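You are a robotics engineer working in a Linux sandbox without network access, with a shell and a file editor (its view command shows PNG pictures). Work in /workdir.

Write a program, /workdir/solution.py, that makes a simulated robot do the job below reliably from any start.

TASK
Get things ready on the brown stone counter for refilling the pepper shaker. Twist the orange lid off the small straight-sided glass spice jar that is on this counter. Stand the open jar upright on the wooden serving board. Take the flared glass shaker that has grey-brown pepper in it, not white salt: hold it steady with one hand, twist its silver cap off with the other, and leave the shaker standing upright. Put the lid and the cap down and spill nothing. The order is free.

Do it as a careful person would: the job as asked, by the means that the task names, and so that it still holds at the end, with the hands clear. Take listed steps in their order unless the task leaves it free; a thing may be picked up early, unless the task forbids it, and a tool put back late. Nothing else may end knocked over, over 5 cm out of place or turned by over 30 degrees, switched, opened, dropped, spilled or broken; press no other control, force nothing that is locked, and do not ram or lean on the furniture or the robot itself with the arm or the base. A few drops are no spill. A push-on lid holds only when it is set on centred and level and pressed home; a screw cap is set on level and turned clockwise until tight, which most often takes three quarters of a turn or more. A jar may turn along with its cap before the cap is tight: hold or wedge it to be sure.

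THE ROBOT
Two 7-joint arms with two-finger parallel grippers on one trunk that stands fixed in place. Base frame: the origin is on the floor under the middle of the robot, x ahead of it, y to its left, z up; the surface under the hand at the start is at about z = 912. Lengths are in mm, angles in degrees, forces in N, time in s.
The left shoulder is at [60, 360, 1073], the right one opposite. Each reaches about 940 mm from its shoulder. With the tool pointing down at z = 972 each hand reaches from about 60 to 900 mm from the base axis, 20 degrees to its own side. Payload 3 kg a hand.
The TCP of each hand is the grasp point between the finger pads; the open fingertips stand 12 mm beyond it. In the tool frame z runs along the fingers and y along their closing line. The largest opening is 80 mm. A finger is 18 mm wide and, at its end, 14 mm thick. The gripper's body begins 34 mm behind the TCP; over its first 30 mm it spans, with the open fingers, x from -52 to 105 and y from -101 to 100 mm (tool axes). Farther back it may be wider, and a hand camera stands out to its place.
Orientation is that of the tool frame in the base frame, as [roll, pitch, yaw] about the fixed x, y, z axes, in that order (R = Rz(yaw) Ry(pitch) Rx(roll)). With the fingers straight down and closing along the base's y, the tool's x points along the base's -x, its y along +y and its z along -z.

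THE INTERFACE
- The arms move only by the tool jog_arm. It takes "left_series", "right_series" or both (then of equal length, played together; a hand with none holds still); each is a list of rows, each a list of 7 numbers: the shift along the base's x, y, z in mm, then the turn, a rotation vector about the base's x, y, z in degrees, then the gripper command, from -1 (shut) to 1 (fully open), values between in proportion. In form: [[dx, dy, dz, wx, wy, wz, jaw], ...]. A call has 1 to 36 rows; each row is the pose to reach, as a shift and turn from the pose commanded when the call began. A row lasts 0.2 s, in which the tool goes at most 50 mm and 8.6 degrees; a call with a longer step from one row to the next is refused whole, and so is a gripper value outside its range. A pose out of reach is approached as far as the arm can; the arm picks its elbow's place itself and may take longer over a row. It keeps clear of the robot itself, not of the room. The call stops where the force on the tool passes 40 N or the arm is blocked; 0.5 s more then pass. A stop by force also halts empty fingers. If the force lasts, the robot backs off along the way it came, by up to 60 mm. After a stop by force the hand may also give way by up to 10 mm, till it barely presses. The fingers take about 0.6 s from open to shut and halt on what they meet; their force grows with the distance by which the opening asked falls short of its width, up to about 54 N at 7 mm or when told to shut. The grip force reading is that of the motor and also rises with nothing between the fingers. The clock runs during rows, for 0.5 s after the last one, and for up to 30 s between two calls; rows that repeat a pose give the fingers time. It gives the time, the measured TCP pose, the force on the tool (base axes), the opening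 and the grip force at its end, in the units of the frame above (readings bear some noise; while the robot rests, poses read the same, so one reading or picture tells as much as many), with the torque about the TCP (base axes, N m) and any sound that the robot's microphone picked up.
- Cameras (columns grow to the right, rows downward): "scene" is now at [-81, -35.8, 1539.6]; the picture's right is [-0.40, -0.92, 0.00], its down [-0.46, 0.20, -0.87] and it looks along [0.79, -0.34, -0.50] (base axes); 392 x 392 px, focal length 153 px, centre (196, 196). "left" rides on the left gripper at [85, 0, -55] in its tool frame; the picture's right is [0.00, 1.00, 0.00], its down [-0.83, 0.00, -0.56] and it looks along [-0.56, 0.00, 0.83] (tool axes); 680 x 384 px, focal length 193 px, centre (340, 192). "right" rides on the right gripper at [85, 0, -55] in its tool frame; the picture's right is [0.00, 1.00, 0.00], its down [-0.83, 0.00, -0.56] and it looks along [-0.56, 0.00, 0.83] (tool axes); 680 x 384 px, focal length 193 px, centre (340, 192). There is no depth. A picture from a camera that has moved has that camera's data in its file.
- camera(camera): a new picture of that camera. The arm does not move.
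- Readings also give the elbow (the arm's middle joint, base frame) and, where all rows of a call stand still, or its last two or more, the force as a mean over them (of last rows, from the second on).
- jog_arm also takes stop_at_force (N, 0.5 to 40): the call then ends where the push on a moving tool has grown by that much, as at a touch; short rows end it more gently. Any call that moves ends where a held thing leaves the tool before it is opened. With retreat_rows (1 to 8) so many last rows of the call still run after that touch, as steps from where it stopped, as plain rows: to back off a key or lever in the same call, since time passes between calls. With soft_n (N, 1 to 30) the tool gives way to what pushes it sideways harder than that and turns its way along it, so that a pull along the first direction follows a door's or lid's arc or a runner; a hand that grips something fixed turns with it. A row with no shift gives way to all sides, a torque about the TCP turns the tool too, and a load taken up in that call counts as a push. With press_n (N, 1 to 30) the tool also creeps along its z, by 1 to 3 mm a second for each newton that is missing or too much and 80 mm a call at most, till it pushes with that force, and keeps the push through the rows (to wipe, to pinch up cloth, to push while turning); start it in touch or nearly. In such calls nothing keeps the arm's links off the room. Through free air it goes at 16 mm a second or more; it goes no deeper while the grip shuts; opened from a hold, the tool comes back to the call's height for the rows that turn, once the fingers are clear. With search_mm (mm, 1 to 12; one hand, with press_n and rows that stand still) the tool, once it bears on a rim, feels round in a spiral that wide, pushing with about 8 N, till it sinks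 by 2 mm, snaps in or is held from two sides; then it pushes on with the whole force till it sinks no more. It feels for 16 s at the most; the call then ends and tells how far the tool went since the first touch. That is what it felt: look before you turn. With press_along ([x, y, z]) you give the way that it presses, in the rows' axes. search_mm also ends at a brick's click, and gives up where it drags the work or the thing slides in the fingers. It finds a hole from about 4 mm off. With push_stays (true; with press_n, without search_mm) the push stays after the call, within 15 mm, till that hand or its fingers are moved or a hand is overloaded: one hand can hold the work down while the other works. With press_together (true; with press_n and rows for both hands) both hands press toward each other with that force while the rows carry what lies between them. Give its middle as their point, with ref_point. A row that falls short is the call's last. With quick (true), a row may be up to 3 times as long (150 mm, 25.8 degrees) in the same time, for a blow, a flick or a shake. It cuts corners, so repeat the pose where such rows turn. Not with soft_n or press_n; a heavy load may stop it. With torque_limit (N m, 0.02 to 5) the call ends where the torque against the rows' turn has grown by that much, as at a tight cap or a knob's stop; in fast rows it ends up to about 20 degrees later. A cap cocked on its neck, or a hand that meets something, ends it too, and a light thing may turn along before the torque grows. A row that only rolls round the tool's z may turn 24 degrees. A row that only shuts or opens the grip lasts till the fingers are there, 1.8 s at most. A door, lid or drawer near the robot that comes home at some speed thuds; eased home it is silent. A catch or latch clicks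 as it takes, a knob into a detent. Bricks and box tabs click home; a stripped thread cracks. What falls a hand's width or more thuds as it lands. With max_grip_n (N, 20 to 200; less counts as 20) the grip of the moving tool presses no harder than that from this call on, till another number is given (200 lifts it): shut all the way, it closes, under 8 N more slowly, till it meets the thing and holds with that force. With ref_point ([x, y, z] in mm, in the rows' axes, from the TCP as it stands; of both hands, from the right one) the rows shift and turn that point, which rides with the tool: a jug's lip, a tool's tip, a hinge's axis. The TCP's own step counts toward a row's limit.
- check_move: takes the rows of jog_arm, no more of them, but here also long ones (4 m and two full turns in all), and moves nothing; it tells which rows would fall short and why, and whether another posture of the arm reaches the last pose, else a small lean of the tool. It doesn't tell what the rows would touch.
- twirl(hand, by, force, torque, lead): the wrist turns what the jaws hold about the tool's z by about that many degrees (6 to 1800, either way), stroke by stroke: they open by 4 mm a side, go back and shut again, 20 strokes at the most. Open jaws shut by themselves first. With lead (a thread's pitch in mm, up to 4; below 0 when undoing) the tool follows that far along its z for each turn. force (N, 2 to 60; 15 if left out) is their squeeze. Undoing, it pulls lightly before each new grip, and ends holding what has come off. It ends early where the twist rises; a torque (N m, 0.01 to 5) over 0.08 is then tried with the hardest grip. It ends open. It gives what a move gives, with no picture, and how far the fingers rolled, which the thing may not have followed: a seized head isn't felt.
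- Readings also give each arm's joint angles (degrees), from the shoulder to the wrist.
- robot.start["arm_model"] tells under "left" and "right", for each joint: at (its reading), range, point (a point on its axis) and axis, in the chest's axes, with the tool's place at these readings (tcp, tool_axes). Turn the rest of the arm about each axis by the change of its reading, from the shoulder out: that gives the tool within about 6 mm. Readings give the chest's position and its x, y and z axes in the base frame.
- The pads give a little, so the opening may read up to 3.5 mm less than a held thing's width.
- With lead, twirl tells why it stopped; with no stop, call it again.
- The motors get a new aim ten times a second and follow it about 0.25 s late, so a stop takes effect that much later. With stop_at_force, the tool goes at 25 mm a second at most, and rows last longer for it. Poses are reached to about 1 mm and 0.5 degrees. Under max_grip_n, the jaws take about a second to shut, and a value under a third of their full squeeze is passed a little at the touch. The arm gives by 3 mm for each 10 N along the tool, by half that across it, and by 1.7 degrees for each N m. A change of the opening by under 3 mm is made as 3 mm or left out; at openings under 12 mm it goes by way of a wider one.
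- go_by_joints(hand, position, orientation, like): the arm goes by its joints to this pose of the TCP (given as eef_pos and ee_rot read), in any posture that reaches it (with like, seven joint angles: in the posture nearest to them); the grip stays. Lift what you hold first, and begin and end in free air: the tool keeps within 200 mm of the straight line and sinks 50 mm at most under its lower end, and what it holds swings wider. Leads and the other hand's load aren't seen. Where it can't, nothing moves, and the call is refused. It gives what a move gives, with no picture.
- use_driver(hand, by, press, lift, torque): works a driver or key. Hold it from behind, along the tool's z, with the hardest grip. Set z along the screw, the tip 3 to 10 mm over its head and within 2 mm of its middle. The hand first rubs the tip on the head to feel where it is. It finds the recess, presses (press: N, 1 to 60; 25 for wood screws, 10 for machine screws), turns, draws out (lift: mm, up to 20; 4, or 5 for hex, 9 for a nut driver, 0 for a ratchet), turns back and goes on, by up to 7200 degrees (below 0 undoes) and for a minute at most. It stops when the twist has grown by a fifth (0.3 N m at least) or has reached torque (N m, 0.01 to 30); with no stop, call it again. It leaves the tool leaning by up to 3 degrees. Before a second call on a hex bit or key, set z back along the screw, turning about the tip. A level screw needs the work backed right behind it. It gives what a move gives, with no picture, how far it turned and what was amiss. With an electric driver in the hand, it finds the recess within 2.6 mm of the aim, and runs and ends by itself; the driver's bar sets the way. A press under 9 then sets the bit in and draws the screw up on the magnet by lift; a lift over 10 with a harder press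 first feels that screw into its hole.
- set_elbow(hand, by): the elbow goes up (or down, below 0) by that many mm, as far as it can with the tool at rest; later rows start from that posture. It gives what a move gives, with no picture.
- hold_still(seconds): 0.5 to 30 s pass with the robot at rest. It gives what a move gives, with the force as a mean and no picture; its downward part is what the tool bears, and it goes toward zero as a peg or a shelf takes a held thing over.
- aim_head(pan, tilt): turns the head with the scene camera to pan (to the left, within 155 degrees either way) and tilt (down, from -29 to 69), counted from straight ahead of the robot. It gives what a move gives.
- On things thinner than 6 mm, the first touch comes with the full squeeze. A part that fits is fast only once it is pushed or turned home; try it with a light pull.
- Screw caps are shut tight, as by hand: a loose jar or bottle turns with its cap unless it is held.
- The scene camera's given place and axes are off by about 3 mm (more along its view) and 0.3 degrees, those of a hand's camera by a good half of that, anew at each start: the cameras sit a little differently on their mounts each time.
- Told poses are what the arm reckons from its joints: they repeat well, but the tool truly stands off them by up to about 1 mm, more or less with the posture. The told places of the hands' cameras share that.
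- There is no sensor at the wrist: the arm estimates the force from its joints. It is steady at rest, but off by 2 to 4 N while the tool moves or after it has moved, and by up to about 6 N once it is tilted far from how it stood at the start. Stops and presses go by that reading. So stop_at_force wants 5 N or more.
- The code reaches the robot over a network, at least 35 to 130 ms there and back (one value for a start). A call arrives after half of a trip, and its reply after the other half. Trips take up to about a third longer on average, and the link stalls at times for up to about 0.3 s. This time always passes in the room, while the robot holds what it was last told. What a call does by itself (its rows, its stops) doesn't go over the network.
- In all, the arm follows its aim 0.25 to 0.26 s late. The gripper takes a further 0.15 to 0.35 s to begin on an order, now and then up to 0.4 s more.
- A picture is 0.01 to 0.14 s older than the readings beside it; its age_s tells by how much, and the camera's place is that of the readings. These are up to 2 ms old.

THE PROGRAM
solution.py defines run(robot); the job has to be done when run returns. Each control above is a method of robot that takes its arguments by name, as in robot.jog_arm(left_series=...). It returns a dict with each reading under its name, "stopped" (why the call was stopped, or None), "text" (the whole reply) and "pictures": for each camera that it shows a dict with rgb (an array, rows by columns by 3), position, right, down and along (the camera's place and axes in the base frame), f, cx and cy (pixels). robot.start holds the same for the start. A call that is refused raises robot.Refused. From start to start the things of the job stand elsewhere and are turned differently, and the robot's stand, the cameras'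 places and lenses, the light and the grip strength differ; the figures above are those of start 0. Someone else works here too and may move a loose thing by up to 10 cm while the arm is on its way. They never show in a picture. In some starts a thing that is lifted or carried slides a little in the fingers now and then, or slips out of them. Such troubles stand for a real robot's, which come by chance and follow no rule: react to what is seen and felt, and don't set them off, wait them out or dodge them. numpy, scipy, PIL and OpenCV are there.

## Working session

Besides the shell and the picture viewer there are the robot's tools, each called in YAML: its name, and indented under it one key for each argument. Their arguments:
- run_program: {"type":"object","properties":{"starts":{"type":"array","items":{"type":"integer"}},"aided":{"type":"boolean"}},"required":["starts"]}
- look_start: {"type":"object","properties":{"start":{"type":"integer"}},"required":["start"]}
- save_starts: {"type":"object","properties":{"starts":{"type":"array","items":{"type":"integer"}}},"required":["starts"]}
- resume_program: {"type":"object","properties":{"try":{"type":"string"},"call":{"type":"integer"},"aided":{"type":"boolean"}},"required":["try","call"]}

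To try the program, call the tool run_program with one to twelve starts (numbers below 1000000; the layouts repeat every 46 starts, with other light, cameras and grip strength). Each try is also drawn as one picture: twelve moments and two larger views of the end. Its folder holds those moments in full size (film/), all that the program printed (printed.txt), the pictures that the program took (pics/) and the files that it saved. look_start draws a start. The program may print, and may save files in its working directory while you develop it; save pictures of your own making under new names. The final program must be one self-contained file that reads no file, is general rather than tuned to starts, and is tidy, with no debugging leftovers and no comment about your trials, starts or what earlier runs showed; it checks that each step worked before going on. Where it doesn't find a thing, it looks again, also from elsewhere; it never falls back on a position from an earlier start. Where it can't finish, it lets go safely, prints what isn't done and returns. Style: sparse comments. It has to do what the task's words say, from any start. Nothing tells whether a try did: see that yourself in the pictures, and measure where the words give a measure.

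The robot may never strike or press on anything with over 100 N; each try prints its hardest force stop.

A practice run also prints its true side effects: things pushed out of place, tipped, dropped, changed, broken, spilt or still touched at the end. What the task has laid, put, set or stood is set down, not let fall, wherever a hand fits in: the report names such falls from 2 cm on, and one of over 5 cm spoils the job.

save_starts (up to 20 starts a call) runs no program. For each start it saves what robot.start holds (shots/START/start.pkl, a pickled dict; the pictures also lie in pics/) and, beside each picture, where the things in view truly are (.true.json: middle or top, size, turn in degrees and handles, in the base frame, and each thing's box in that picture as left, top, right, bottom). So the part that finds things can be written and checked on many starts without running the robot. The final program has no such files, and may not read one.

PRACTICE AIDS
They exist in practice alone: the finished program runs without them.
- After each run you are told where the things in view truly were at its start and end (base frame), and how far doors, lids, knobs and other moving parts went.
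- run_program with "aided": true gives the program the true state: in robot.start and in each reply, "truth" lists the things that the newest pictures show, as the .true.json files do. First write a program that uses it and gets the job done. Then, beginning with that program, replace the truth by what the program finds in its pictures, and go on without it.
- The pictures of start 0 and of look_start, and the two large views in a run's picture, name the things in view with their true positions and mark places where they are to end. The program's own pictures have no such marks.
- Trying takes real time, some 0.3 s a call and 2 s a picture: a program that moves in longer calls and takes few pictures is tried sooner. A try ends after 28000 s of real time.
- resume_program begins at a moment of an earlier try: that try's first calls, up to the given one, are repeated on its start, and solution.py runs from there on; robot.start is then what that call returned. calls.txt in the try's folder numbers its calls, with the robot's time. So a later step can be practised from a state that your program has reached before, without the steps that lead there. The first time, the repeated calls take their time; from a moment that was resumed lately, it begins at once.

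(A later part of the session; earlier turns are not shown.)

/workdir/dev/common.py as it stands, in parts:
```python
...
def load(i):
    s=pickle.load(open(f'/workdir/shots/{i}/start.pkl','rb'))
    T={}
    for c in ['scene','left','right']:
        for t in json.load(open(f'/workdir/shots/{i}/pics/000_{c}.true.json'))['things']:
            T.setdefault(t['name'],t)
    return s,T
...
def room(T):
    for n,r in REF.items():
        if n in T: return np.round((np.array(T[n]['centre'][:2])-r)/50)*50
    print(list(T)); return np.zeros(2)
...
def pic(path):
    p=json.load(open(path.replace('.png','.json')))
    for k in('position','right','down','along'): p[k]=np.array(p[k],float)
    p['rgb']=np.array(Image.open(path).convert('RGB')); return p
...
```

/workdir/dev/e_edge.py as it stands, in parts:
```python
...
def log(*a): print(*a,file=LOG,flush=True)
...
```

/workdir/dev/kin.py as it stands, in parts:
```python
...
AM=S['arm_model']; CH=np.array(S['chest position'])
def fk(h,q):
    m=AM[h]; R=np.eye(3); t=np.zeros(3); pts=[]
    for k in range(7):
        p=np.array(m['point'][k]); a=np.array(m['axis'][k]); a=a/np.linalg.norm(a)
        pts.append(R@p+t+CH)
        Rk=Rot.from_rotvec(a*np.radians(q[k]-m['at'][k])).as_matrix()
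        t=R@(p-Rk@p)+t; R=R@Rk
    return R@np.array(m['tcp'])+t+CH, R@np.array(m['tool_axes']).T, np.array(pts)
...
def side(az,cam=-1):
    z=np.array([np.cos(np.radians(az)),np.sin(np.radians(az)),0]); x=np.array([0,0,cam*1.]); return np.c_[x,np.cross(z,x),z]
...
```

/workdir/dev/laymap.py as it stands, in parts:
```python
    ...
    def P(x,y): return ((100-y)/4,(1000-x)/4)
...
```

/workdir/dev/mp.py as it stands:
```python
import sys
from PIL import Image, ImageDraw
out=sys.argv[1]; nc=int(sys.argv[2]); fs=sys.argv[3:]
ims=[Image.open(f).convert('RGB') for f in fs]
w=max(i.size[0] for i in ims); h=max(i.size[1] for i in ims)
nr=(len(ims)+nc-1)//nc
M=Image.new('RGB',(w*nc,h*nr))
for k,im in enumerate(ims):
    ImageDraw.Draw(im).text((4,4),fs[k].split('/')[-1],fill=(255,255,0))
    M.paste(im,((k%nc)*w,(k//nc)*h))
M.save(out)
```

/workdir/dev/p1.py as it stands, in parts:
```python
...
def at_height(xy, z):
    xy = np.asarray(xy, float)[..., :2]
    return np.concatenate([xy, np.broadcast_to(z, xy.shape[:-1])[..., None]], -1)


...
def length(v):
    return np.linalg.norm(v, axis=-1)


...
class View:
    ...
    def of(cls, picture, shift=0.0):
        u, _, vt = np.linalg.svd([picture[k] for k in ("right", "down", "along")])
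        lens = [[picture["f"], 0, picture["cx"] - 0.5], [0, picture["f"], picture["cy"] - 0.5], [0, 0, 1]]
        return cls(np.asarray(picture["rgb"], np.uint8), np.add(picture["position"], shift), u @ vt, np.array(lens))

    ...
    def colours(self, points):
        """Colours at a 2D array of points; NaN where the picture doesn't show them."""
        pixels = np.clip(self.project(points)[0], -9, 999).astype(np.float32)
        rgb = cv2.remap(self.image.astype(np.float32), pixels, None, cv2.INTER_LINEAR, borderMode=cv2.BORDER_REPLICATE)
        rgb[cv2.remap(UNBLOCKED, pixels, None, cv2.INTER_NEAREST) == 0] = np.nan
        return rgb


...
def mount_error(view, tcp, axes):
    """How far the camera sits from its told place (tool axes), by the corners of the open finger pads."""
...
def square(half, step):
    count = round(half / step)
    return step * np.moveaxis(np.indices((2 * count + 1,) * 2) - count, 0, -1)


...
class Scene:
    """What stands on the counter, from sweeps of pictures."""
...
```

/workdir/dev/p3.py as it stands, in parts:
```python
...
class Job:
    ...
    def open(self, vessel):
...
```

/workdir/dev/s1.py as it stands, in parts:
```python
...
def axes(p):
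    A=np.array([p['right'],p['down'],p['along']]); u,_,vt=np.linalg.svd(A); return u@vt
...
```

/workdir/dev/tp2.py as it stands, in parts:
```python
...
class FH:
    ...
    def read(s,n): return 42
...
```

```bash
cd /workdir/dev; cat > scan3.py <<'E'
from kin import *
np.set_printoptions(precision=0,suppress=True,linewidth=220)
rg=np.array(AM['left']['range']); print(rg.T)
def ik2(p,R,q0):
    def f(q):
        pp,RR,pts=fk('left',q); m=np.minimum(q-rg[:,0],rg[:,1]-q)
        return np.r_[pp-p,200*Rot.from_matrix(RR@R.T).as_rotvec(),0.05*np.maximum(30-m,0),0.03*max(1300-pts[3][2],0)]
    r=least_squares(f,np.clip(q0,rg[:,0]+1,rg[:,1]-1),bounds=(rg[:,0],rg[:,1]),max_nfev=80)
    return r.x,np.linalg.norm(r.fun[:6])
for x in(365,415,465,515):
 for y in(-130,-190,-250,-310,-370):
  o=[]
  for az in(-20,-25,-30,-35,-40,-45):
    q,e=ik2(np.array([x,y,942.]),side(az),np.array([42,28,32,130,-138,80,-205.])); m=np.minimum(q-rg[:,0],rg[:,1]-q)
    o.append('%d: %2.0f(q%d)%s'%(az,m.min(),m.argmin()+1,' ' if e<1 else '!'))
    if az==-35: qq=q; P=fk('left',q)[2]
  print(x,y,*o,qq,P[3],P[4])
E
python scan3.py; cat tv.py | head -30; python laymap.py >/dev/null
```

```text
[[-164.  -99. -164.    6. -164.  -33. -209.]
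 [ 164.   99.  164.  174.  164.  179.  119.]]
365 -130 -20: 18(q7)  -25: 21(q7)  -30: 25(q7)  -35: 26(q5)  -40: 20(q5)  -45: 12(q5)  [ 124.   28.  -54.  140. -138.   59. -177.] [   9.  163. 1328.] [ 193.  -15. 1030.]
365 -190 -20: 14(q7)  -25: 17(q7)  -30: 22(q7)  -35: 28(q7)  -40: 23(q5)  -45: 16(q5)  [ 118.   33.  -48.  129. -134.   54. -181.] [  12.  138. 1307.] [ 196.  -70. 1030.]
365 -250 -20:  6(q7)  -25: 11(q7)  -30: 16(q7)  -35: 21(q7)  -40: 26(q5)  -45: 18(q5)  [ 108.   36.  -38.  118. -131.   53. -188.] [  37.  119. 1292.] [ 203. -121. 1029.]
365 -310 -20:  0(q7)  -25:  2(q7)  -30:  6(q7)  -35: 11(q7)  -40: 16(q7)  -45: 20(q5)  [  92.   38.  -21.  107. -130.   55. -198.] [  80.  104. 1275.] [ 211. -169. 1026.]
365 -370 -20:  0(q7)! -25:  0(q7)! -30:  0(q7)  -35:  2(q7)  -40:  7(q7)  -45: 13(q7)  [  83.   44.  -11.   93. -128.   54. -207.] [ 109.   86. 1243.] [ 218. -219. 1021.]
415 -130 -20: 20(q7)  -25: 23(q7)  -30: 26(q5)  -35: 21(q5)  -40: 13(q5)  -45:  5(q5)  [ 123.   37.  -59.  135. -143.   53. -168.] [  -2.  132. 1299.] [ 235.  -26. 1028.]
415 -190 -20: 15(q7)  -25: 21(q7)  -30: 26(q7)  -35: 24(q5)  -40: 17(q5)  -45:  9(q5)  [ 110.   35.  -47.  125. -140.   53. -178.] [  36.  125. 1298.] [ 244.  -74. 1030.]
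415 -250 -20:  6(q7)  -25: 11(q7)  -30: 16(q7)  -35: 21(q7)  -40: 19(q5)  -45: 12(q5)  [  97.   36.  -32.  115. -137.   53. -188.] [  76.  115. 1288.] [ 252. -121. 1029.]
415 -310 -20:  0(q7)  -25:  2(q7)  -30:  6(q7)  -35: 11(q7)  -40: 17(q7)  -45: 14(q5)  [  84.   39.  -17.  103. -135.   53. -198.] [ 113.  103. 1267.] [ 261. -169. 1026.]
415 -370 -20:  0(q7)! -25:  0(q7)  -30:  0(q7)  -35:  3(q7)  -40:  8(q7)  -45: 14(q7)  [  77.   46.   -9.   89. -132.   52. -206.] [ 136.   85. 1232.] [ 268. -219. 1021.]
465 -130 -20: 24(q7)  -25: 28(q7)  -30: 22(q5)  -35: 15(q5)  -40:  8(q5)  -45:  1(q5)  [ 111.   37.  -54.  130. -149.   53. -167.] [  41.  123. 1297.] [ 284.  -27. 1028.]
465 -190 -20: 15(q7)  -25: 20(q7)  -30: 26(q7)  -35: 18(q5)  -40: 10(q5)  -45:  3(q5)  [  98.   35.  -40.  120. -146.   53. -178.] [  80.  122. 1296.] [ 294.  -74. 1030.]
465 -250 -20:  6(q7)  -25: 11(q7)  -30: 16(q7)  -35: 21(q7)  -40: 13(q5)  -45:  5(q5)  [  86.   37.  -26.  110. -143.   52. -188.] [ 114.  114. 1281.] [ 302. -121. 1029.]
465 -310 -20:  0(q7)  -25:  2(q7)  -30:  6(q7)  -35: 12(q7)  -40: 17(q5)  -45:  9(q5)  [  77.   42.  -15.   97. -140.   50. -197.] [ 143.  102. 1255.] [ 310. -170. 1026.]
465 -370 -20:  0(q7)! -25:  0(q7)  -30:  0(q7)  -35:  3(q7)  -40:  9(q7)  -45: 13(q5)  [  72.   50.   -8.   83. -136.   48. -206.] [ 163.   85. 1216.] [ 318. -219. 1021.]
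515 -130 -20: 24(q7)  -25: 24(q5)  -30: 16(q5)  -35:  9(q5)  -40:  2(q5)  -45:  0(q5)  [  98.   36.  -47.  124. -155.   54. -168.] [  87.  122. 1295.] [ 335.  -26. 1028.]
515 -190 -20: 14(q7)  -25: 19(q7)  -30: 20(q5)  -35: 12(q5)  -40:  5(q5)  -45:  0(q5)  [  84.   35.  -31.  115. -152.   52. -180.] [ 127.  126. 1290.] [ 345.  -72. 1030.]
515 -250 -20:  5(q7)  -25: 10(q7)  -30: 15(q7)  -35: 16(q5)  -40:  8(q5)  -45:  0(q5)  [  75.   39.  -20.  104. -148.   50. -188.] [ 153.  117. 1270.] [ 353. -121. 1029.]
515 -310 -20:  0(q7)  -25:  1(q7)  -30:  6(q7)  -35: 12(q7)  -40: 12(q5)  -45:  4(q5)  [  70.   45.  -12.   91. -144.   47. -197.] [ 173.  102. 1239.] [ 360. -170. 1026.]
515 -370 -20:  0(q7)! -25:  0(q7)  -30:  0(q7)  -35:  3(q7)  -40:  9(q7)  -45: 10(q5)  [  67.   54.   -7.   75. -138.   44. -206.] [ 190.   86. 1194.] [ 368. -219. 1021.]
import sys,glob,time,pickle,os
from common import pic,Image
from p1 import *
def sweeps(s):
    d='../runs/010_start'+s
    L=pickle.load(open(d+'/log.pkl','rb'))
    P=[pic(f) for f in sorted(glob.glob(d+'/pics/*_right.png'))]
    T=np.array([[0,1,0],[-.8290,0,-.5592],[-.5592,0,.8290]])
    v=View.of(P[5]); e=mount_error(v,np.array(L[4][1]),v.axes.T@T)
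    V=[View.of(p,View.of(p).axes.T@T@e) for p in P[1:]]
    return [V[:14],V[14:24],V[24:]],L[-1][2]
def col(z,lo=900,hi=1250):
    c=cv2.applyColorMap(np.clip((z-lo)/(hi-lo)*255,0,255).astype('u1'),cv2.COLORMAP_TURBO)[...,::-1].copy(); c[z==0]=0; return c
def up(a,k): return cv2.resize(np.ascontiguousarray(a[::-1,::-1]),None,fx=k,fy=k,interpolation=cv2.INTER_NEAREST)
ALL='49 34 35 11 40 14 12 33 39 26'.split()
if __name__=='__main__':
  rows=[]
  for s in sys.argv[1:]:
    S,T=sweeps(s); t=time.time(); P=cloud(S); print(len(P),time.time()-t); H=height_map(P); np.save(f'/tmp/c{s}.npy',P)
    V=sum(S,[]); o=plan_view(V,COUNTER); print(time.time()-t)
    b=np.array(T['stone counter spray bottle']['centre']); Q=P[(abs(P[:,0]-b[0])<120)&(abs(P[:,1]-b[1])<60)]
    sv=np.zeros((360,400,3),'u1'); sv[(1260-Q[:,2]).astype(int).clip(0,359),(Q[:,0]-b[0]+130).astype(int)]=255; sv[(1260-Q[:,2]).astype(int).clip(0,359),(Q[:,1]-b[1]+330).astype(int)]=255
    sv[:,130]=(255,0,0); sv[:,200]=(0,255,0); sv[1260-1156]=(0,255,0); sv[:,330]=(255,0,0)
    rows.append(np.hstack([up(col(H),2),up(np.clip(o*1.5,0,255).astype('u1'),1),sv]))
  Image.fromarray(np.vstack(rows)).save('m1.png')
```

View /workdir/dev/m1.png

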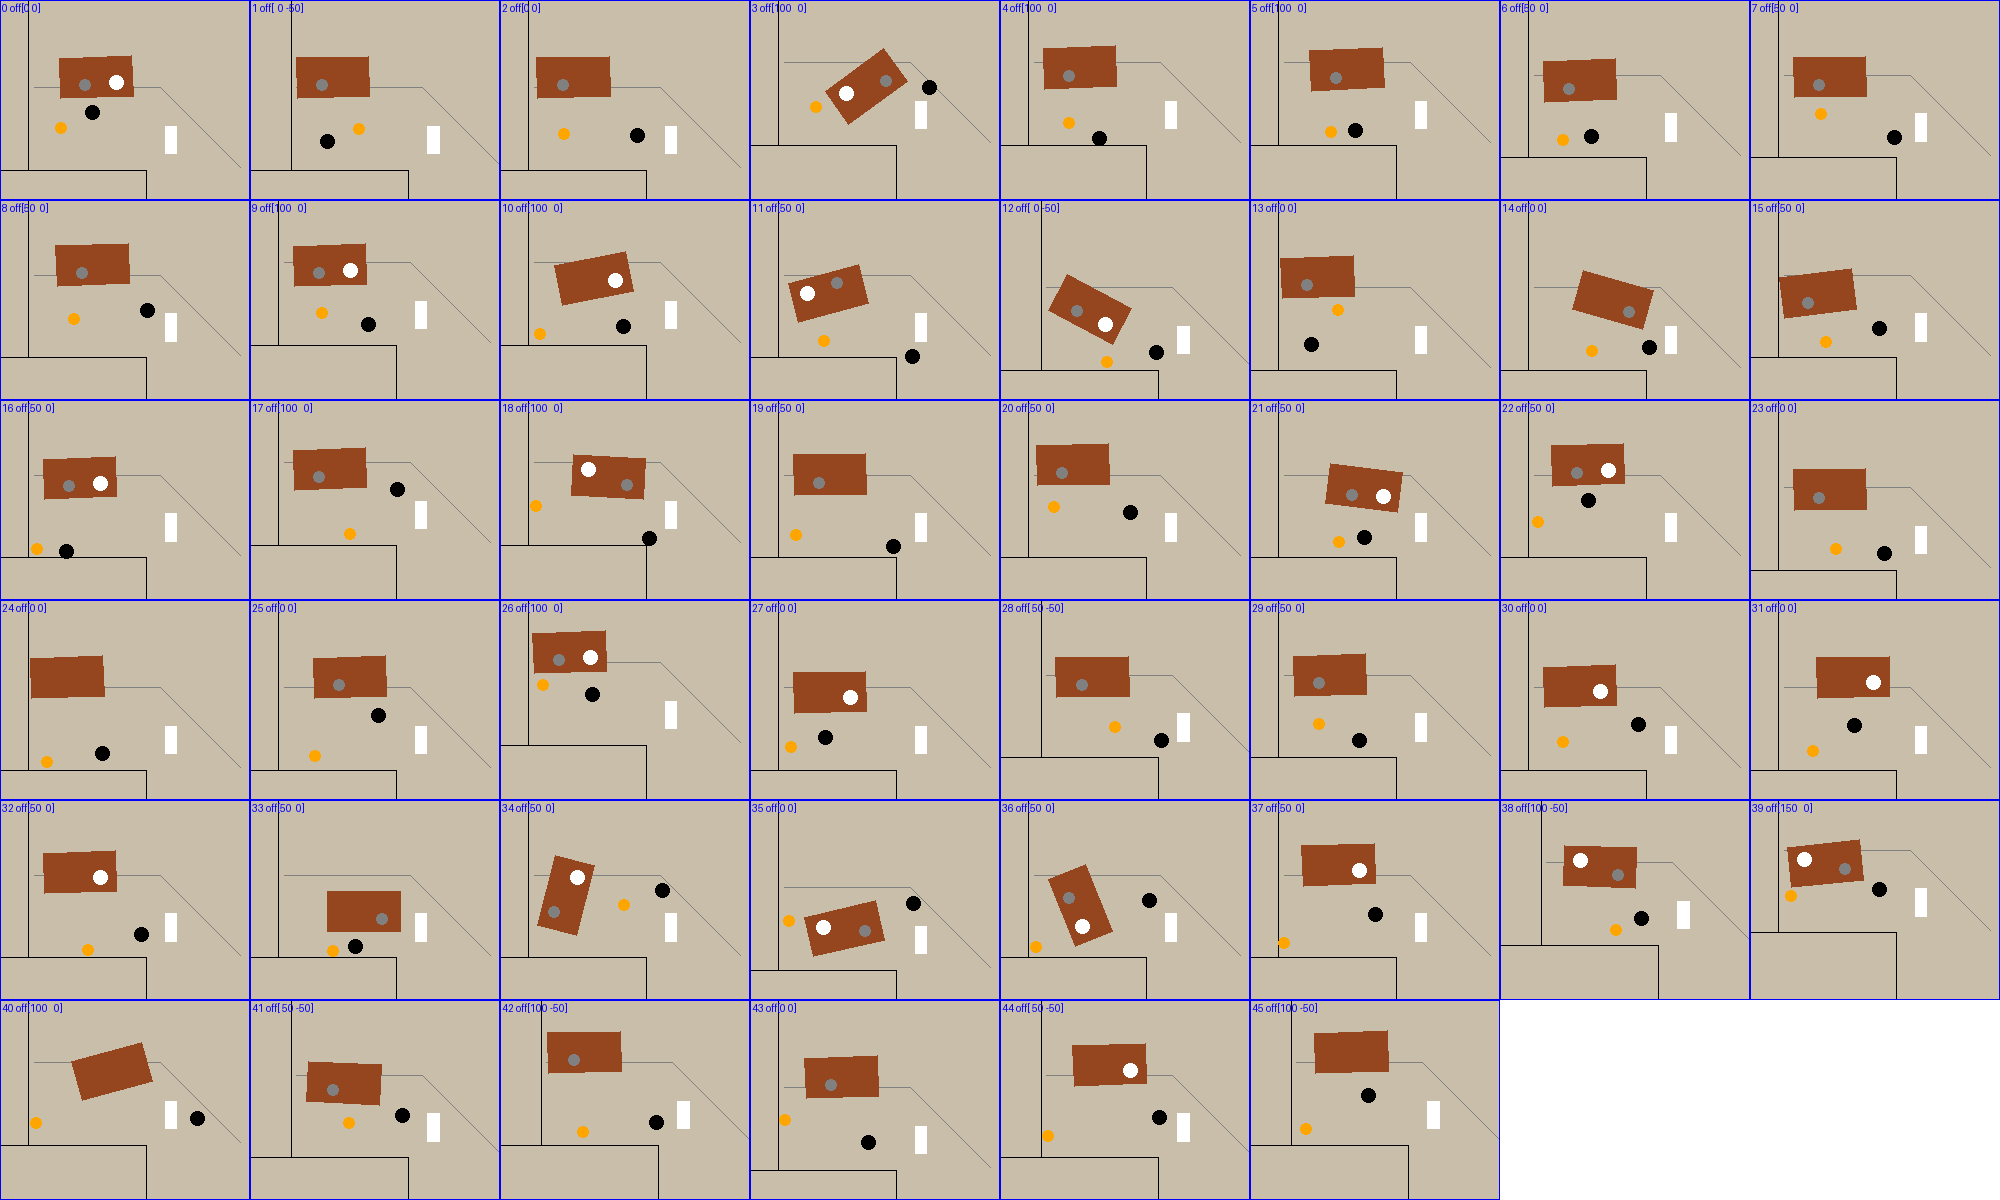

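```bash
cd /workdir/dev; python - <<'E'
from common import *
seen={}
for i in range(46):
    s,T=load(i); off=room(T)
    for c in ['scene','left','right']:
        for t in json.load(open(f'/workdir/shots/{i}/pics/000_{c}.true.json'))['things']:
            c0=np.array(t['centre'])-[*off,0]
            if c0[2]<915 or 'knob' in t['name']: seen.setdefault((t['name'],tuple((c0/10).round())),(t['name'],c0.round(),t.get('size'),t.get('handles')))
for v in seen.values(): print(v)
E
cd ../runs/017_start0/pics; python /workdir/dev/mp.py /tmp/a.png 2 006_left.png 008_left.png 011_left.png 029_right.png
```

```text
('right front knob', array([ 877.,   51., 1127.]), None, [[867.0, 51.0, 1130.0]])
('right rear knob', array([ 877.,  124., 1127.]), None, [[967.0, 124.0, 1130.0]])
('warming zone knob', array([ 877.,  197., 1127.]), None, [[967.0, 197.0, 1130.0]])
```

View /tmp/a.png

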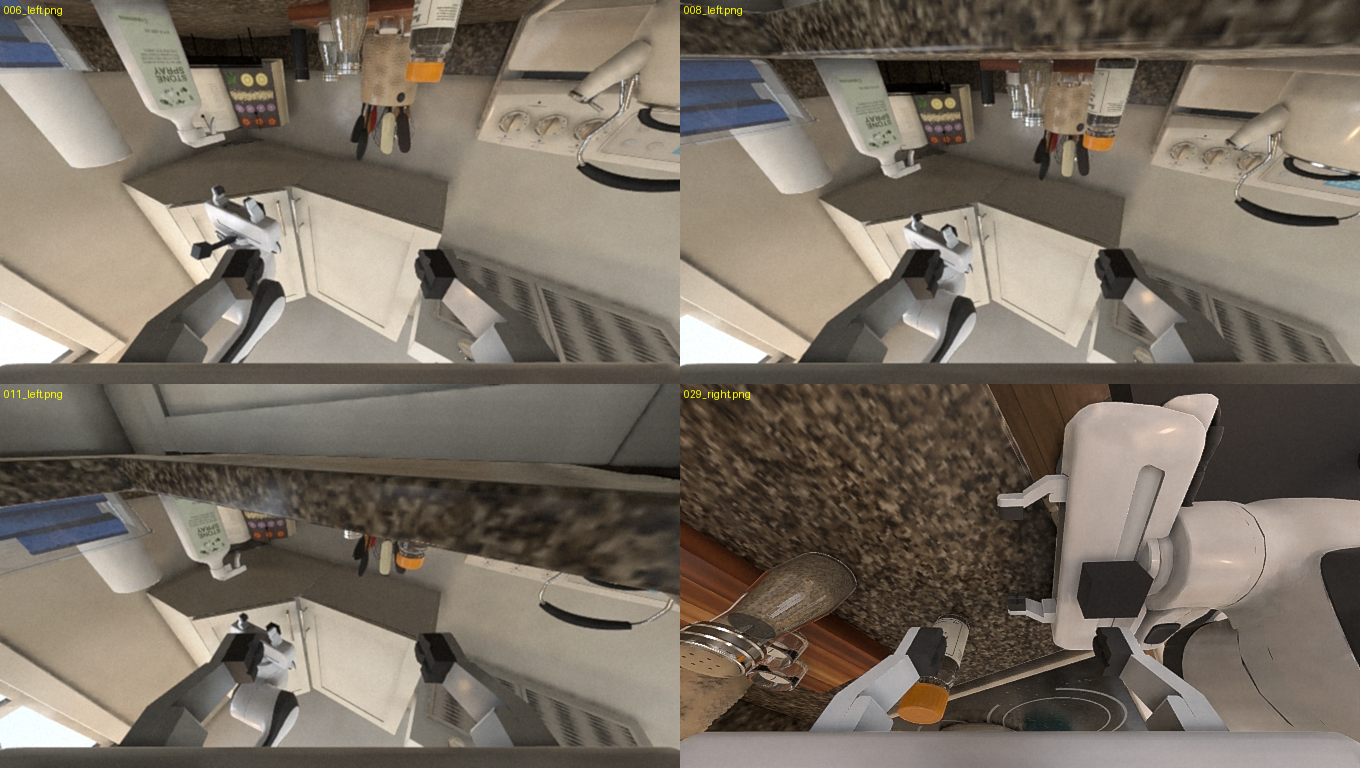

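```bash
cd /workdir/dev; cat > scan4.py <<'E'
exec(open('scan3.py').read().split('for x in')[0])
for P in [(330,170,1150),(380,170,1150),(400,200,1150),(330,60,1130),(300,-60,1100),(220,-155,1080),(220,-155,945),(220,-205,945),(220,-300,945),(370,-155,945),(370,-300,945)]:
  o=[]
  for az in(0,-10,-20,-25,-30,-35):
    q,e=ik2(np.array(P,float),side(az),np.array([42,0,32,140,-138,60,-195.])); m=np.minimum(q-rg[:,0],rg[:,1]-q)
    o.append('%d: %2.0f(q%d)%s'%(az,m.min(),m.argmin()+1,' ' if e<1 else '!'))
    if az==-10 and P[1]>0 or az==-30 and P[1]<0: qq=q; Q=fk('left',q)[2]
  print(P,*o,qq,Q[3],Q[4])
E
python scan4.py; ls ../runs/015_start40 ../runs/015_start40/pics | head -20; ls ../runs/015_start40/pics | wc -l; cat ../runs/015_start40/pics/010_right.json; grep -n "" ../runs/015_start40/log.txt | tail -12 | cut -c1-200
```

```text
[[-164.  -99. -164.    6. -164.  -33. -209.]
 [ 164.   99.  164.  174.  164.  179.  119.]]
(330, 170, 1150) 0:  6(q5)  -10:  0(q4)  -20:  0(q4)  -25:  0(q4)  -30:  0(q4)! -35:  0(q4)! [   9.  -78.   32.  174. -127.    7. -202.] [-239.  366. 1205.] [ 132.  238. 1232.]
(380, 170, 1150) 0:  0(q7)  -10:  6(q4)  -20:  4(q4)  -25:  0(q5)  -30:  0(q5)! -35:  0(q5)! [   6.  -63.   32.  168. -142.   17. -189.] [-191.  344. 1281.] [ 179.  219. 1237.]
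(400, 200, 1150) 0:  7(q4)  -10:  6(q4)  -20:  0(q5)  -25:  0(q5)! -30:  0(q5)! -35:  0(q5)! [   6.  -59.   25.  168. -153.   20. -184.] [-175.  351. 1299.] [ 197.  242. 1238.]
(330, 60, 1130) 0:  0(q7)! -10:  0(q7)  -20: 10(q4)  -25: 10(q4)  -30:  8(q4)  -35:  7(q4)  [   5.  -66.   53.  164. -101.   16. -209.] [-214.  317. 1245.] [ 134.  138. 1207.]
(300, -60, 1100) 0:  0(q7)! -10:  0(q7)! -20:  7(q7)  -25: 17(q7)  -30: 23(q4)  -35: 22(q4)  [   1.  -51.   67.  151. -127.   24. -181.] [-166.  289. 1298.] [ 122.   45. 1188.]
(220, -155, 1080) 0:  0(q7)! -10:  0(q1)! -20:  0(q7)! -25:  0(q7)! -30:  6(q7)  -35: 15(q7)  [  -1.  -47.   81.  142.  -99.   30. -203.] [-162.  274. 1297.] [  58.  -22. 1161.]
(220, -155, 945) 0:  0(q7)  -10:  3(q7)  -20:  8(q7)  -25: 11(q7)  -30: 13(q7)  -35: 18(q7)  [ 120.   19.  -30.  141. -114.   72. -196.] [  10.  194. 1350.] [  53.  -30. 1030.]
(220, -205, 945) 0:  0(q7)! -10:  0(q7)! -20:  5(q7)  -25:  9(q7)  -30: 13(q7)  -35: 15(q7)  [ 137.   32.  -48.  131. -107.   59. -196.] [ -53.  170. 1313.] [  53.  -80. 1030.]
(220, -300, 945) 0:  0(q7)! -10:  0(q7)! -20:  0(q7)! -25:  0(q7)  -30:  3(q7)  -35:  8(q7)  [ 114.   36.  -27.  113. -107.   63. -206.] [  -5.  122. 1287.] [  60. -163. 1024.]
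(370, -155, 945) 0:  1(q7)  -10:  8(q7)  -20: 19(q7)  -25: 21(q7)  -30: 24(q7)  -35: 26(q5)  [ 115.   27.  -45.  134. -131.   59. -185.] [  29.  157. 1327.] [ 195.  -44. 1033.]
(370, -300, 945) 0:  0(q7)! -10:  0(q7)! -20:  0(q7)  -25:  3(q7)  -30:  8(q7)  -35: 13(q7)  [  94.   38.  -22.  107. -123.   56. -201.] [  75.  105. 1276.] [ 207. -169. 1027.]
../runs/015_start40:
calls.txt
film
film.png
log.txt
pics
printed.txt
solution.py

../runs/015_start40/pics:
000_left.json
000_left.png
000_right.json
000_right.png
000_scene.json
000_scene.png
008_right.json
008_right.png
010_right.json
010_right.png
154
{"position": [293.6, -88.9, 1285.7], "right": [-0.0008, 1.0, 0.0021], "down": [0.8276, -0.0006, 0.5613], "along": [0.5613, 0.0021, -0.8276], "f": 193.4, "cx": 340.0, "cy": 192.0, "age_s": 0.022}101:192 t 267.6 R [524.9, -690.2, 1040.7] yaw 100 w 80.0 F [-1.0, 0.6, 1.3] Mz 0.27 | w 80.0 F [0.7, 1.2, -1.7]  
102:   locate (([ 525.5, -689.7, 1014.4]), 0.8015521764755249)  0.1s
103:194 t 268.7 R [524.9, -689.2, 1031.6] yaw 100 w 80.0 F [1.8, 1.1, 2.2] Mz 0.41 | w 80.0 F [0.6, 1.3, -1.7]  
104:195 t 270.3 R [525.0, -689.8, 1009.6] yaw 100 w 80.0 F [1.3, 1.2, 2.5] Mz 0.32 | w 80.0 F [0.6, 1.4, -1.9]  
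105:   TRUTH 196 pepper shaker cap [ 526. -691. 1007.    1.]
106:196 t 272.3 R [525.1, -689.9, 1009.7] yaw 100 w 40.6 F [1.7, 1.4, 2.8] Mz 0.31 | w 80.0 F [0.6, 1.3, -2.0]  
107:== hand_over
108:   choose_station [ 510. -80. 1035.]  0.0s
109:   headroom 75.0  0.0s
110:   TRUTH 197 pepper shaker [ 527. -691. 1037.    1.]
111:   TRUTH 197 pepper shaker cap [ 526. -691. 1082.    1.]
112:197 t 274.1 R [525.1, -689.3, 1085.2] yaw 100 w 40.6 F [0.8, 1.0, -3.6] Mz 0.18 | w 80.0 F [0.4, 1.5, -2.0]  
```

```bash
cd /workdir/dev
cat > surveys.py <<'E'
import glob,pickle,sys,os
from common import pic,load,room
from p1 import *
TT=np.array([[0,1,0],[-.8290,0,-.5592],[-.5592,0,.8290]])
def views(d):
    fs=sorted(glob.glob(d+'/pics/*_right.png'),key=lambda f:int(os.path.basename(f).split('_')[0])); P=[pic(f) for f in fs]
    v=View.of(P[0]); ax=v.axes.T@TT; e=mount_error(v,v.position-ax@[85,0,-55],ax)
    return [(int(os.path.basename(f).split('_')[0]),View.of(p,View.of(p).axes.T@TT@e)) for f,p in zip(fs[1:],P[1:])]
def surveys(d):
    V=views(d); groups=[]
    for n,v in V:
        if groups and length(v.axes[2]-groups[-1][-1].axes[2])<0.05 and abs(v.position-groups[-1][-1].position)[[0,2]].max()<8 and 35<abs(v.position[1]-groups[-1][-1].position[1])<60: groups[-1].append(v)
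        else: groups.append([v])
    groups=[g for g in groups if len(g)>5]
    return [groups[k:k+3] for k in range(0,len(groups)-2,3)]
if __name__=='__main__':
    from multiprocessing import Pool
    def one(d):
        s=int(d.split('start')[1]); out=[]
        if '010' in d:
            S=pickle.load(open('/tmp/sw.pkl','rb'))[str(s)][0]; L=[[[View(*v) for v in w] for w in S]]
        else: L=surveys(d)
        for k,S in enumerate(L):
            sc=Scene(S); pickle.dump(sc,open('/tmp/sc_%s_%d_%d.pkl'%(d.split('/')[-1][:3],s,k),'wb'))
            off=room(load(s%46)[1]); print(d,k,[len(w) for w in S],'corner err',sc.corner-off-[320,-485],flush=True)
    cv2.setNumThreads(1)
    Pool(4).map(one,sorted(glob.glob('../runs/010_*')+glob.glob('../runs/015_*')))
E
nproc; time python surveys.py
```

```text
2
../runs/010_start11 0 [14, 10, 9] corner err [-5.  0.]
../runs/010_start35 0 [14, 10, 9] corner err [0. 0.]
../runs/010_start33 0 [14, 10, 9] corner err [-5.  0.]
../runs/010_start14 0 [14, 10, 9] corner err [0. 0.]
../runs/010_start12 0 [14, 10, 9] corner err [0. 5.]
../runs/010_start39 0 [14, 10, 9] corner err [-5.  0.]
../runs/010_start26 0 [14, 10, 9] corner err [-5.  0.]
../runs/010_start34 0 [14, 10, 9] corner err [-5.  0.]
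../runs/010_start40 0 [14, 10, 9] corner err [-5.  0.]
../runs/015_start14 0 [14, 10, 9] corner err [0. 0.]
../runs/015_start3 0 [14, 10, 9] corner err [-5.  0.]
../runs/015_start2 0 [14, 10, 9] corner err [0. 0.]
../runs/010_start49 0 [14, 10, 9] corner err [0. 0.]
../runs/015_start2 1 [14, 10, 9] corner err [0. 0.]
../runs/015_start14 1 [14, 10, 9] corner err [0. 0.]
../runs/015_start34 0 [14, 10, 9] corner err [0. 0.]
../runs/015_start26 0 [14, 10, 9] corner err [-5.  0.]
../runs/015_start35 0 [14, 10, 9] corner err [0. 0.]
../runs/015_start34 1 [14, 10, 9] corner err [0. 0.]
../runs/015_start17 0 [14, 10, 9] corner err [-5.  0.]
../runs/015_start26 1 [14, 10, 9] corner err [-5.  0.]
../runs/015_start35 1 [14, 10, 9] corner err [0. 0.]
../runs/015_start17 1 [14, 10, 9] corner err [-5.  0.]
../runs/015_start34 2 [14, 10, 9] corner err [0. 0.]
../runs/015_start40 0 [14, 10, 9] corner err [-5.  0.]
../runs/015_start35 2 [14, 10, 9] corner err [0. 0.]
../runs/015_start44 0 [14, 11, 10] corner err [0. 5.]
../runs/015_start40 1 [14, 10, 9] corner err [-5. -5.]
../runs/015_start36 0 [14, 10, 9] corner err [0. 0.]
../runs/015_start44 1 [14, 11, 10] corner err [0. 0.]
../runs/015_start43 0 [14, 10, 9] corner err [0. 0.]
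../runs/015_start36 1 [14, 10, 9] corner err [0. 0.]
../runs/015_start43 1 [14, 10, 9] corner err [0. 0.]
../runs/015_start8 0 [14, 10, 9] corner err [0. 0.]
../runs/015_start8 1 [14, 10, 9] corner err [0. 0.]
real	4m34.041s
user	7m38.777s
sys	1m7.698s
```

```bash
cd /workdir/dev; cat > vm.py <<'E'
import sys,pickle
from p1 import *
from PIL import Image,ImageDraw
def draw(H,stone,board,k=3):
    c=cv2.applyColorMap(np.clip((H-905)/(1150-905)*255,0,255).astype('u1'),cv2.COLORMAP_TURBO)[...,::-1].copy(); c[H==0]=0
    c[(H>0)&(H<=928)]=(90,90,90); c[stone&(H<=928)]=(170,170,170); c[board&(H<=946)]=(150,80,30)
    return cv2.resize(np.ascontiguousarray(c[:150,20:200][::-1,::-1]),None,fx=k,fy=k,interpolation=cv2.INTER_NEAREST)
def px(p,k=3): return ((199.5-(p[1]+950)/5)*k,(149.5-(p[0]-150)/5)*k)
if __name__=='__main__':
    ims=[]
    for n in sys.argv[1:]:
        sc=pickle.load(open('/tmp/sc_%s.pkl'%n,'rb')); im=Image.fromarray(draw(sc.heights,sc.stone,sc.board)); ImageDraw.Draw(im).text((3,3),n); ims.append(np.array(im))
    while len(ims)%3: ims.append(ims[0]*0)
    Image.fromarray(np.vstack([np.hstack(ims[k:k+3]) for k in range(0,len(ims),3)])).save('/tmp/a.png')
E
python vm.py 015_40_1 015_3_0 015_34_1 015_35_1 010_33_0 015_36_1
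```

```text
(no output)
```

View /tmp/a.png

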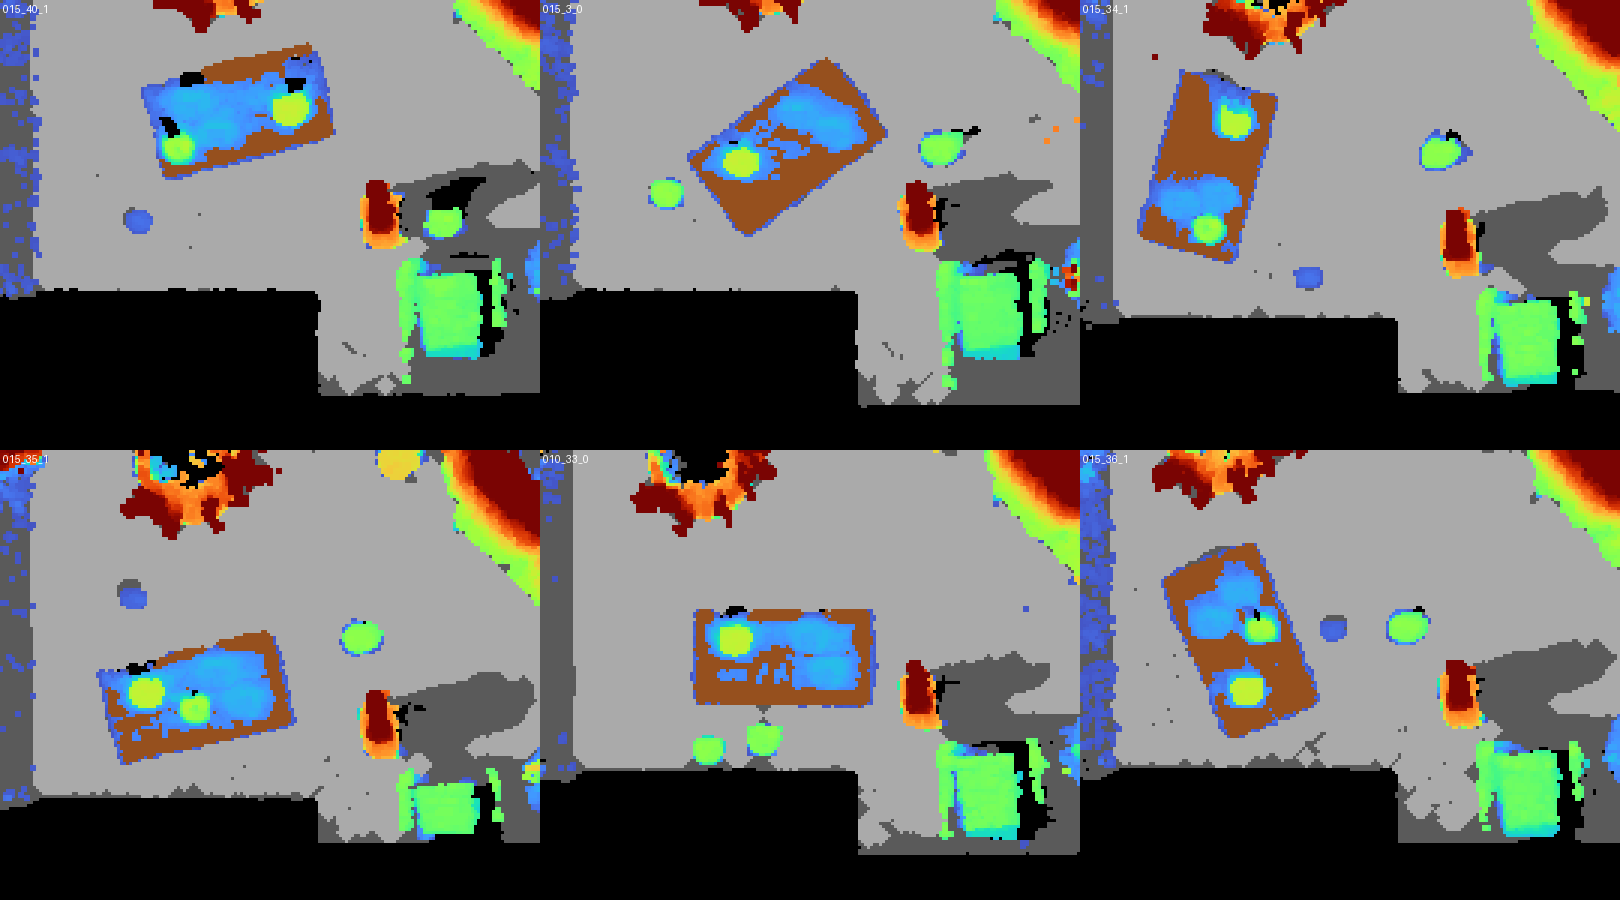

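```bash
cd /workdir/dev; cat > mouths.py <<'E'
from surveys import *
import re
from PIL import Image
out=[]
for d in sorted(glob.glob('../runs/015_*')):
    V=dict(views(d)); L=open(d+'/log.txt').read().split('\n'); pos={}; stage=None
    for l in L:
        m=re.match(r'\s+TRUTH (\d+) (spice jar|pepper shaker) \[(.*)\]',l)
        if m: pos[m[2]]=(int(m[1]),np.array(m[3].split(),float))
    for name,dz in(('spice jar',50),('pepper shaker',50)):
        if name not in pos: continue
        n,p=pos[name]
        if p[2]>990 or p[3]>3: continue
        ks=[k for k in V if n<=k<=n+6]
        if not ks: continue
        out.append((d,name,V[ks[0]],p[:3]))
pickle.dump(out,open('/tmp/mouths.pkl','wb'))
T=[]
for d,name,v,p in out:
    top=p+[0,0,50]; T.append(np.nan_to_num(v.colours(top+at_height(square(40,0.4),0.))).astype('u1'))
    print(d,name,p,(v.position-top).round())
while len(T)%7: T.append(T[0]*0)
Image.fromarray(np.vstack([np.hstack(T[k:k+7]) for k in range(0,len(T),7)])).save('/tmp/a.png')
E
python mouths.py
```

```text
../runs/015_start14 pepper shaker [404. -79. 962.] [-27. -83. 212.]
../runs/015_start17 pepper shaker [493. -79. 962.] [-29. -79. 210.]
../runs/015_start2 pepper shaker [404. -80. 962.] [-28. -76. 207.]
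../runs/015_start26 pepper shaker [527. -80. 962.] [-32. -79. 201.]
../runs/015_start34 pepper shaker [430. -79. 962.] [ -6. -81. 199.]
../runs/015_start36 pepper shaker [ 695. -339.  962.] [-274.  182.  212.]
../runs/015_start43 pepper shaker [404. -80. 962.] [-26. -81. 204.]
../runs/015_start44 pepper shaker [ 464. -125.  962.] [-27. -76. 199.]
../runs/015_start8 pepper shaker [454. -85. 961.] [-31. -75. 210.]
```

View /tmp/a.png

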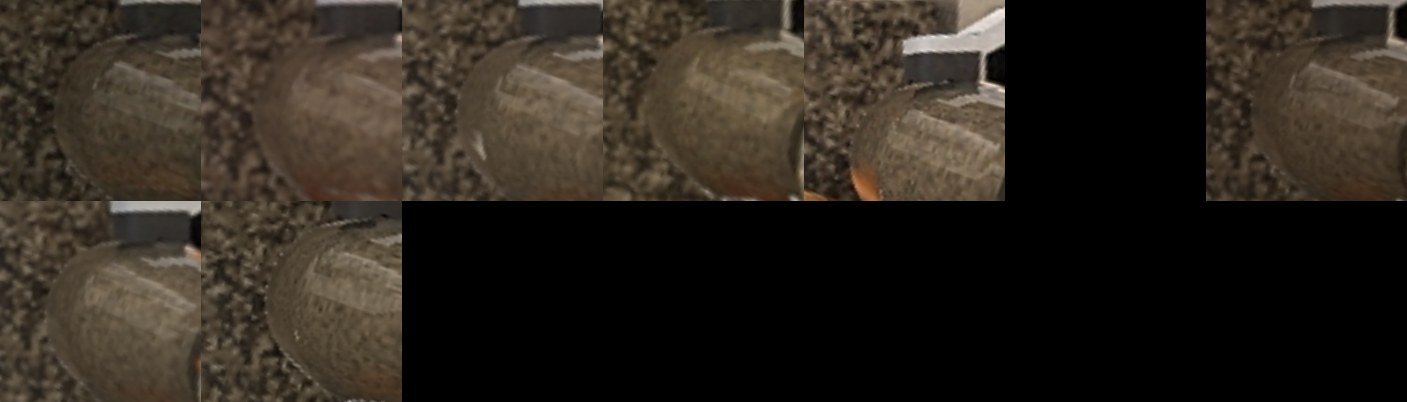

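```bash
cd /workdir/dev; cat > mouths.py <<'E'
from surveys import *
import re
from PIL import Image
out=[]
for d in sorted(glob.glob('../runs/015_*')+glob.glob('../runs/013_*')):
    V=views(d); L=open(d+'/log.txt').read().split('\n'); pos={}
    for l in L:
        m=re.match(r'\s+TRUTH (\d+) (spice jar|pepper shaker) \[(.*)\]',l)
        if m: pos[m[2]]=(int(m[1]),np.array(m[3].split(),float))
    for name,(n,p) in pos.items():
        if p[2]>990 or p[3]>3: continue
        c=[(k,v) for k,v in V if abs(k-n)<12 and length(v.position-p-[0,0,50])<135 and v.position[2]<p[2]+150]
        if c: out.append((d,name,c[-1][1],p[:3]))
pickle.dump(out,open('/tmp/mouths.pkl','wb'))
T=[]
for d,name,v,p in out:
    top=p+[0,0,50]; T.append(np.nan_to_num(v.colours(top+at_height(square(40,0.4),0.))).astype('u1'))
print(len(T))
while len(T)%7: T.append(T[0]*0)
Image.fromarray(np.vstack([np.hstack(T[k:k+7]) for k in range(0,len(T),7)])).save('/tmp/a.png')
E
python mouths.py
```

```text
Traceback (most recent call last):
  File "/workdir/dev/mouths.py", line 12, in <module>
    c=[(k,v) for k,v in V if abs(k-n)<12 and length(v.position-p-[0,0,50])<135 and v.position[2]<p[2]+150]
                                                    ~~~~~~~~~~^~
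ValueError: operands could not be broadcast together with shapes (3,) (4,) 
```

View /tmp/a.png

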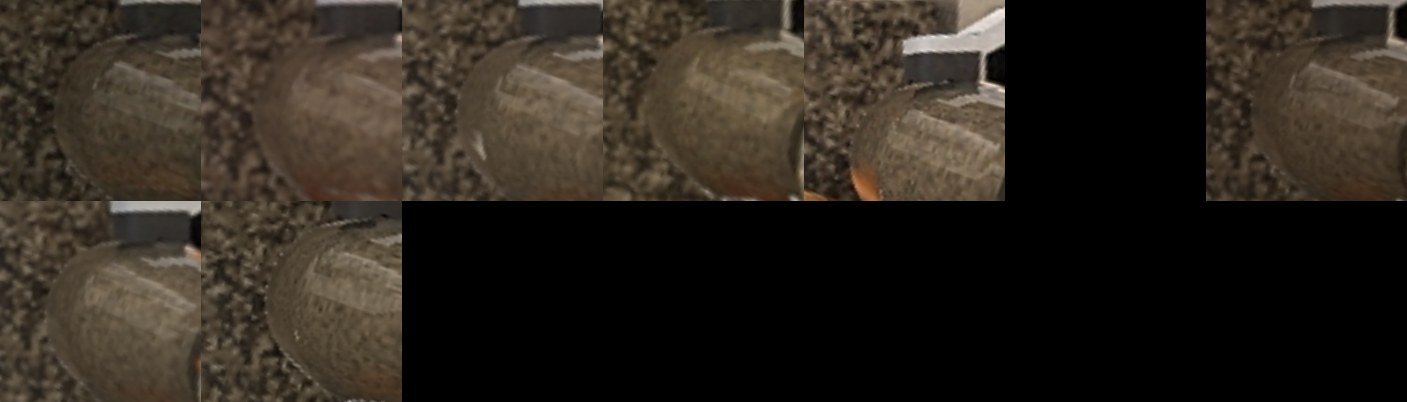

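```bash
cd /workdir/dev; sed -i 's/v.position-p-\[0,0,50\]/v.position-p[:3]-[0,0,50]/' mouths.py; python mouths.py
```

```text
1
```

View /tmp/a.png

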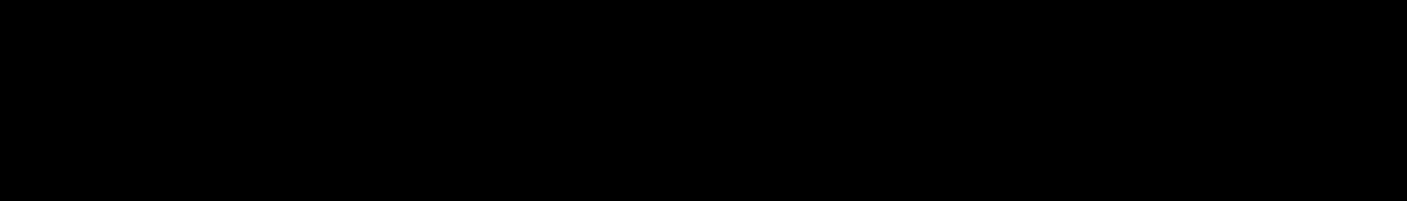

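```bash
cd /workdir/runs/015_start8; ls pics/*_right.png | sed 's/pics.//;s/_right.png//' | tr '\n' ' '; grep -c camera calls.txt; tail -5 calls.txt | cut -c1-150; grep TRUTH log.txt | tail -12; python - <<'E'
import json,glob
for f in sorted(glob.glob('pics/*_right.json'))[-8:]: print(f,json.load(open(f))['position'])
E
```

```text
000 008 010 012 014 016 019 021 023 025 027 030 032 034 036 040 042 044 047 049 051 053 055 058 060 062 064 067 069 071 073 075 078 080 083 085 102 104 127 143 148 150 152 154 156 158 160 162 164 167 169 171 173 175 179 181 183 185 187 189 191 193 195 197 199 202 204 206 208 210 212 214 216 219 221 236 238 258 272 275 79
236 369.0 s jog_arm
237 370.8 s jog_arm
238 370.9 s camera
239 374.0 s jog_arm
240 374.1 s camera
   TRUTH 198 pepper shaker cap [ 448.  -81. 1130.    1.]
   TRUTH 212 pepper shaker cap [ 449.  -81. 1132.    0.]
   TRUTH 217 pepper shaker cap [ 448.  -81. 1138.    1.]
   TRUTH 218 pepper shaker cap [ 448.  -81. 1165.    1.]
   TRUTH 219 pepper shaker cap [ 509. -221. 1050.    1.]
   TRUTH 220 pepper shaker cap [ 509. -221.  929.    1.]
   TRUTH 221 pepper shaker cap [ 510. -221.  920.    1.]
   TRUTH 230 pepper shaker [ 450.  -81. 1084.    2.]
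   TRUTH 232 pepper shaker [ 452.  -85. 1079.    2.]
   TRUTH 233 pepper shaker [452. -85. 969.   2.]
   TRUTH 234 pepper shaker [452. -85. 962.   2.]
   TRUTH 235 pepper shaker [454. -85. 961.   0.]
pics/216_right.json [433.1, -467.6, 1253.5]
pics/219_right.json [546.8, -406.3, 1110.3]
pics/221_right.json [546.7, -406.4, 1095.0]
pics/236_right.json [421.8, -161.4, 1222.2]
pics/238_right.json [370.6, -52.6, 1222.3]
pics/258_right.json [570.8, -281.4, 1025.9]
pics/272_right.json [365.1, -85.1, 1107.2]
pics/275_right.json [314.3, -250.7, 1284.9]
```

```bash
cd /workdir/dev; sed -i 's/abs(k-n)<12 and/k>n-5 and/; s/<135 and/<145 and/' mouths.py; python mouths.py
```

```text
20
```

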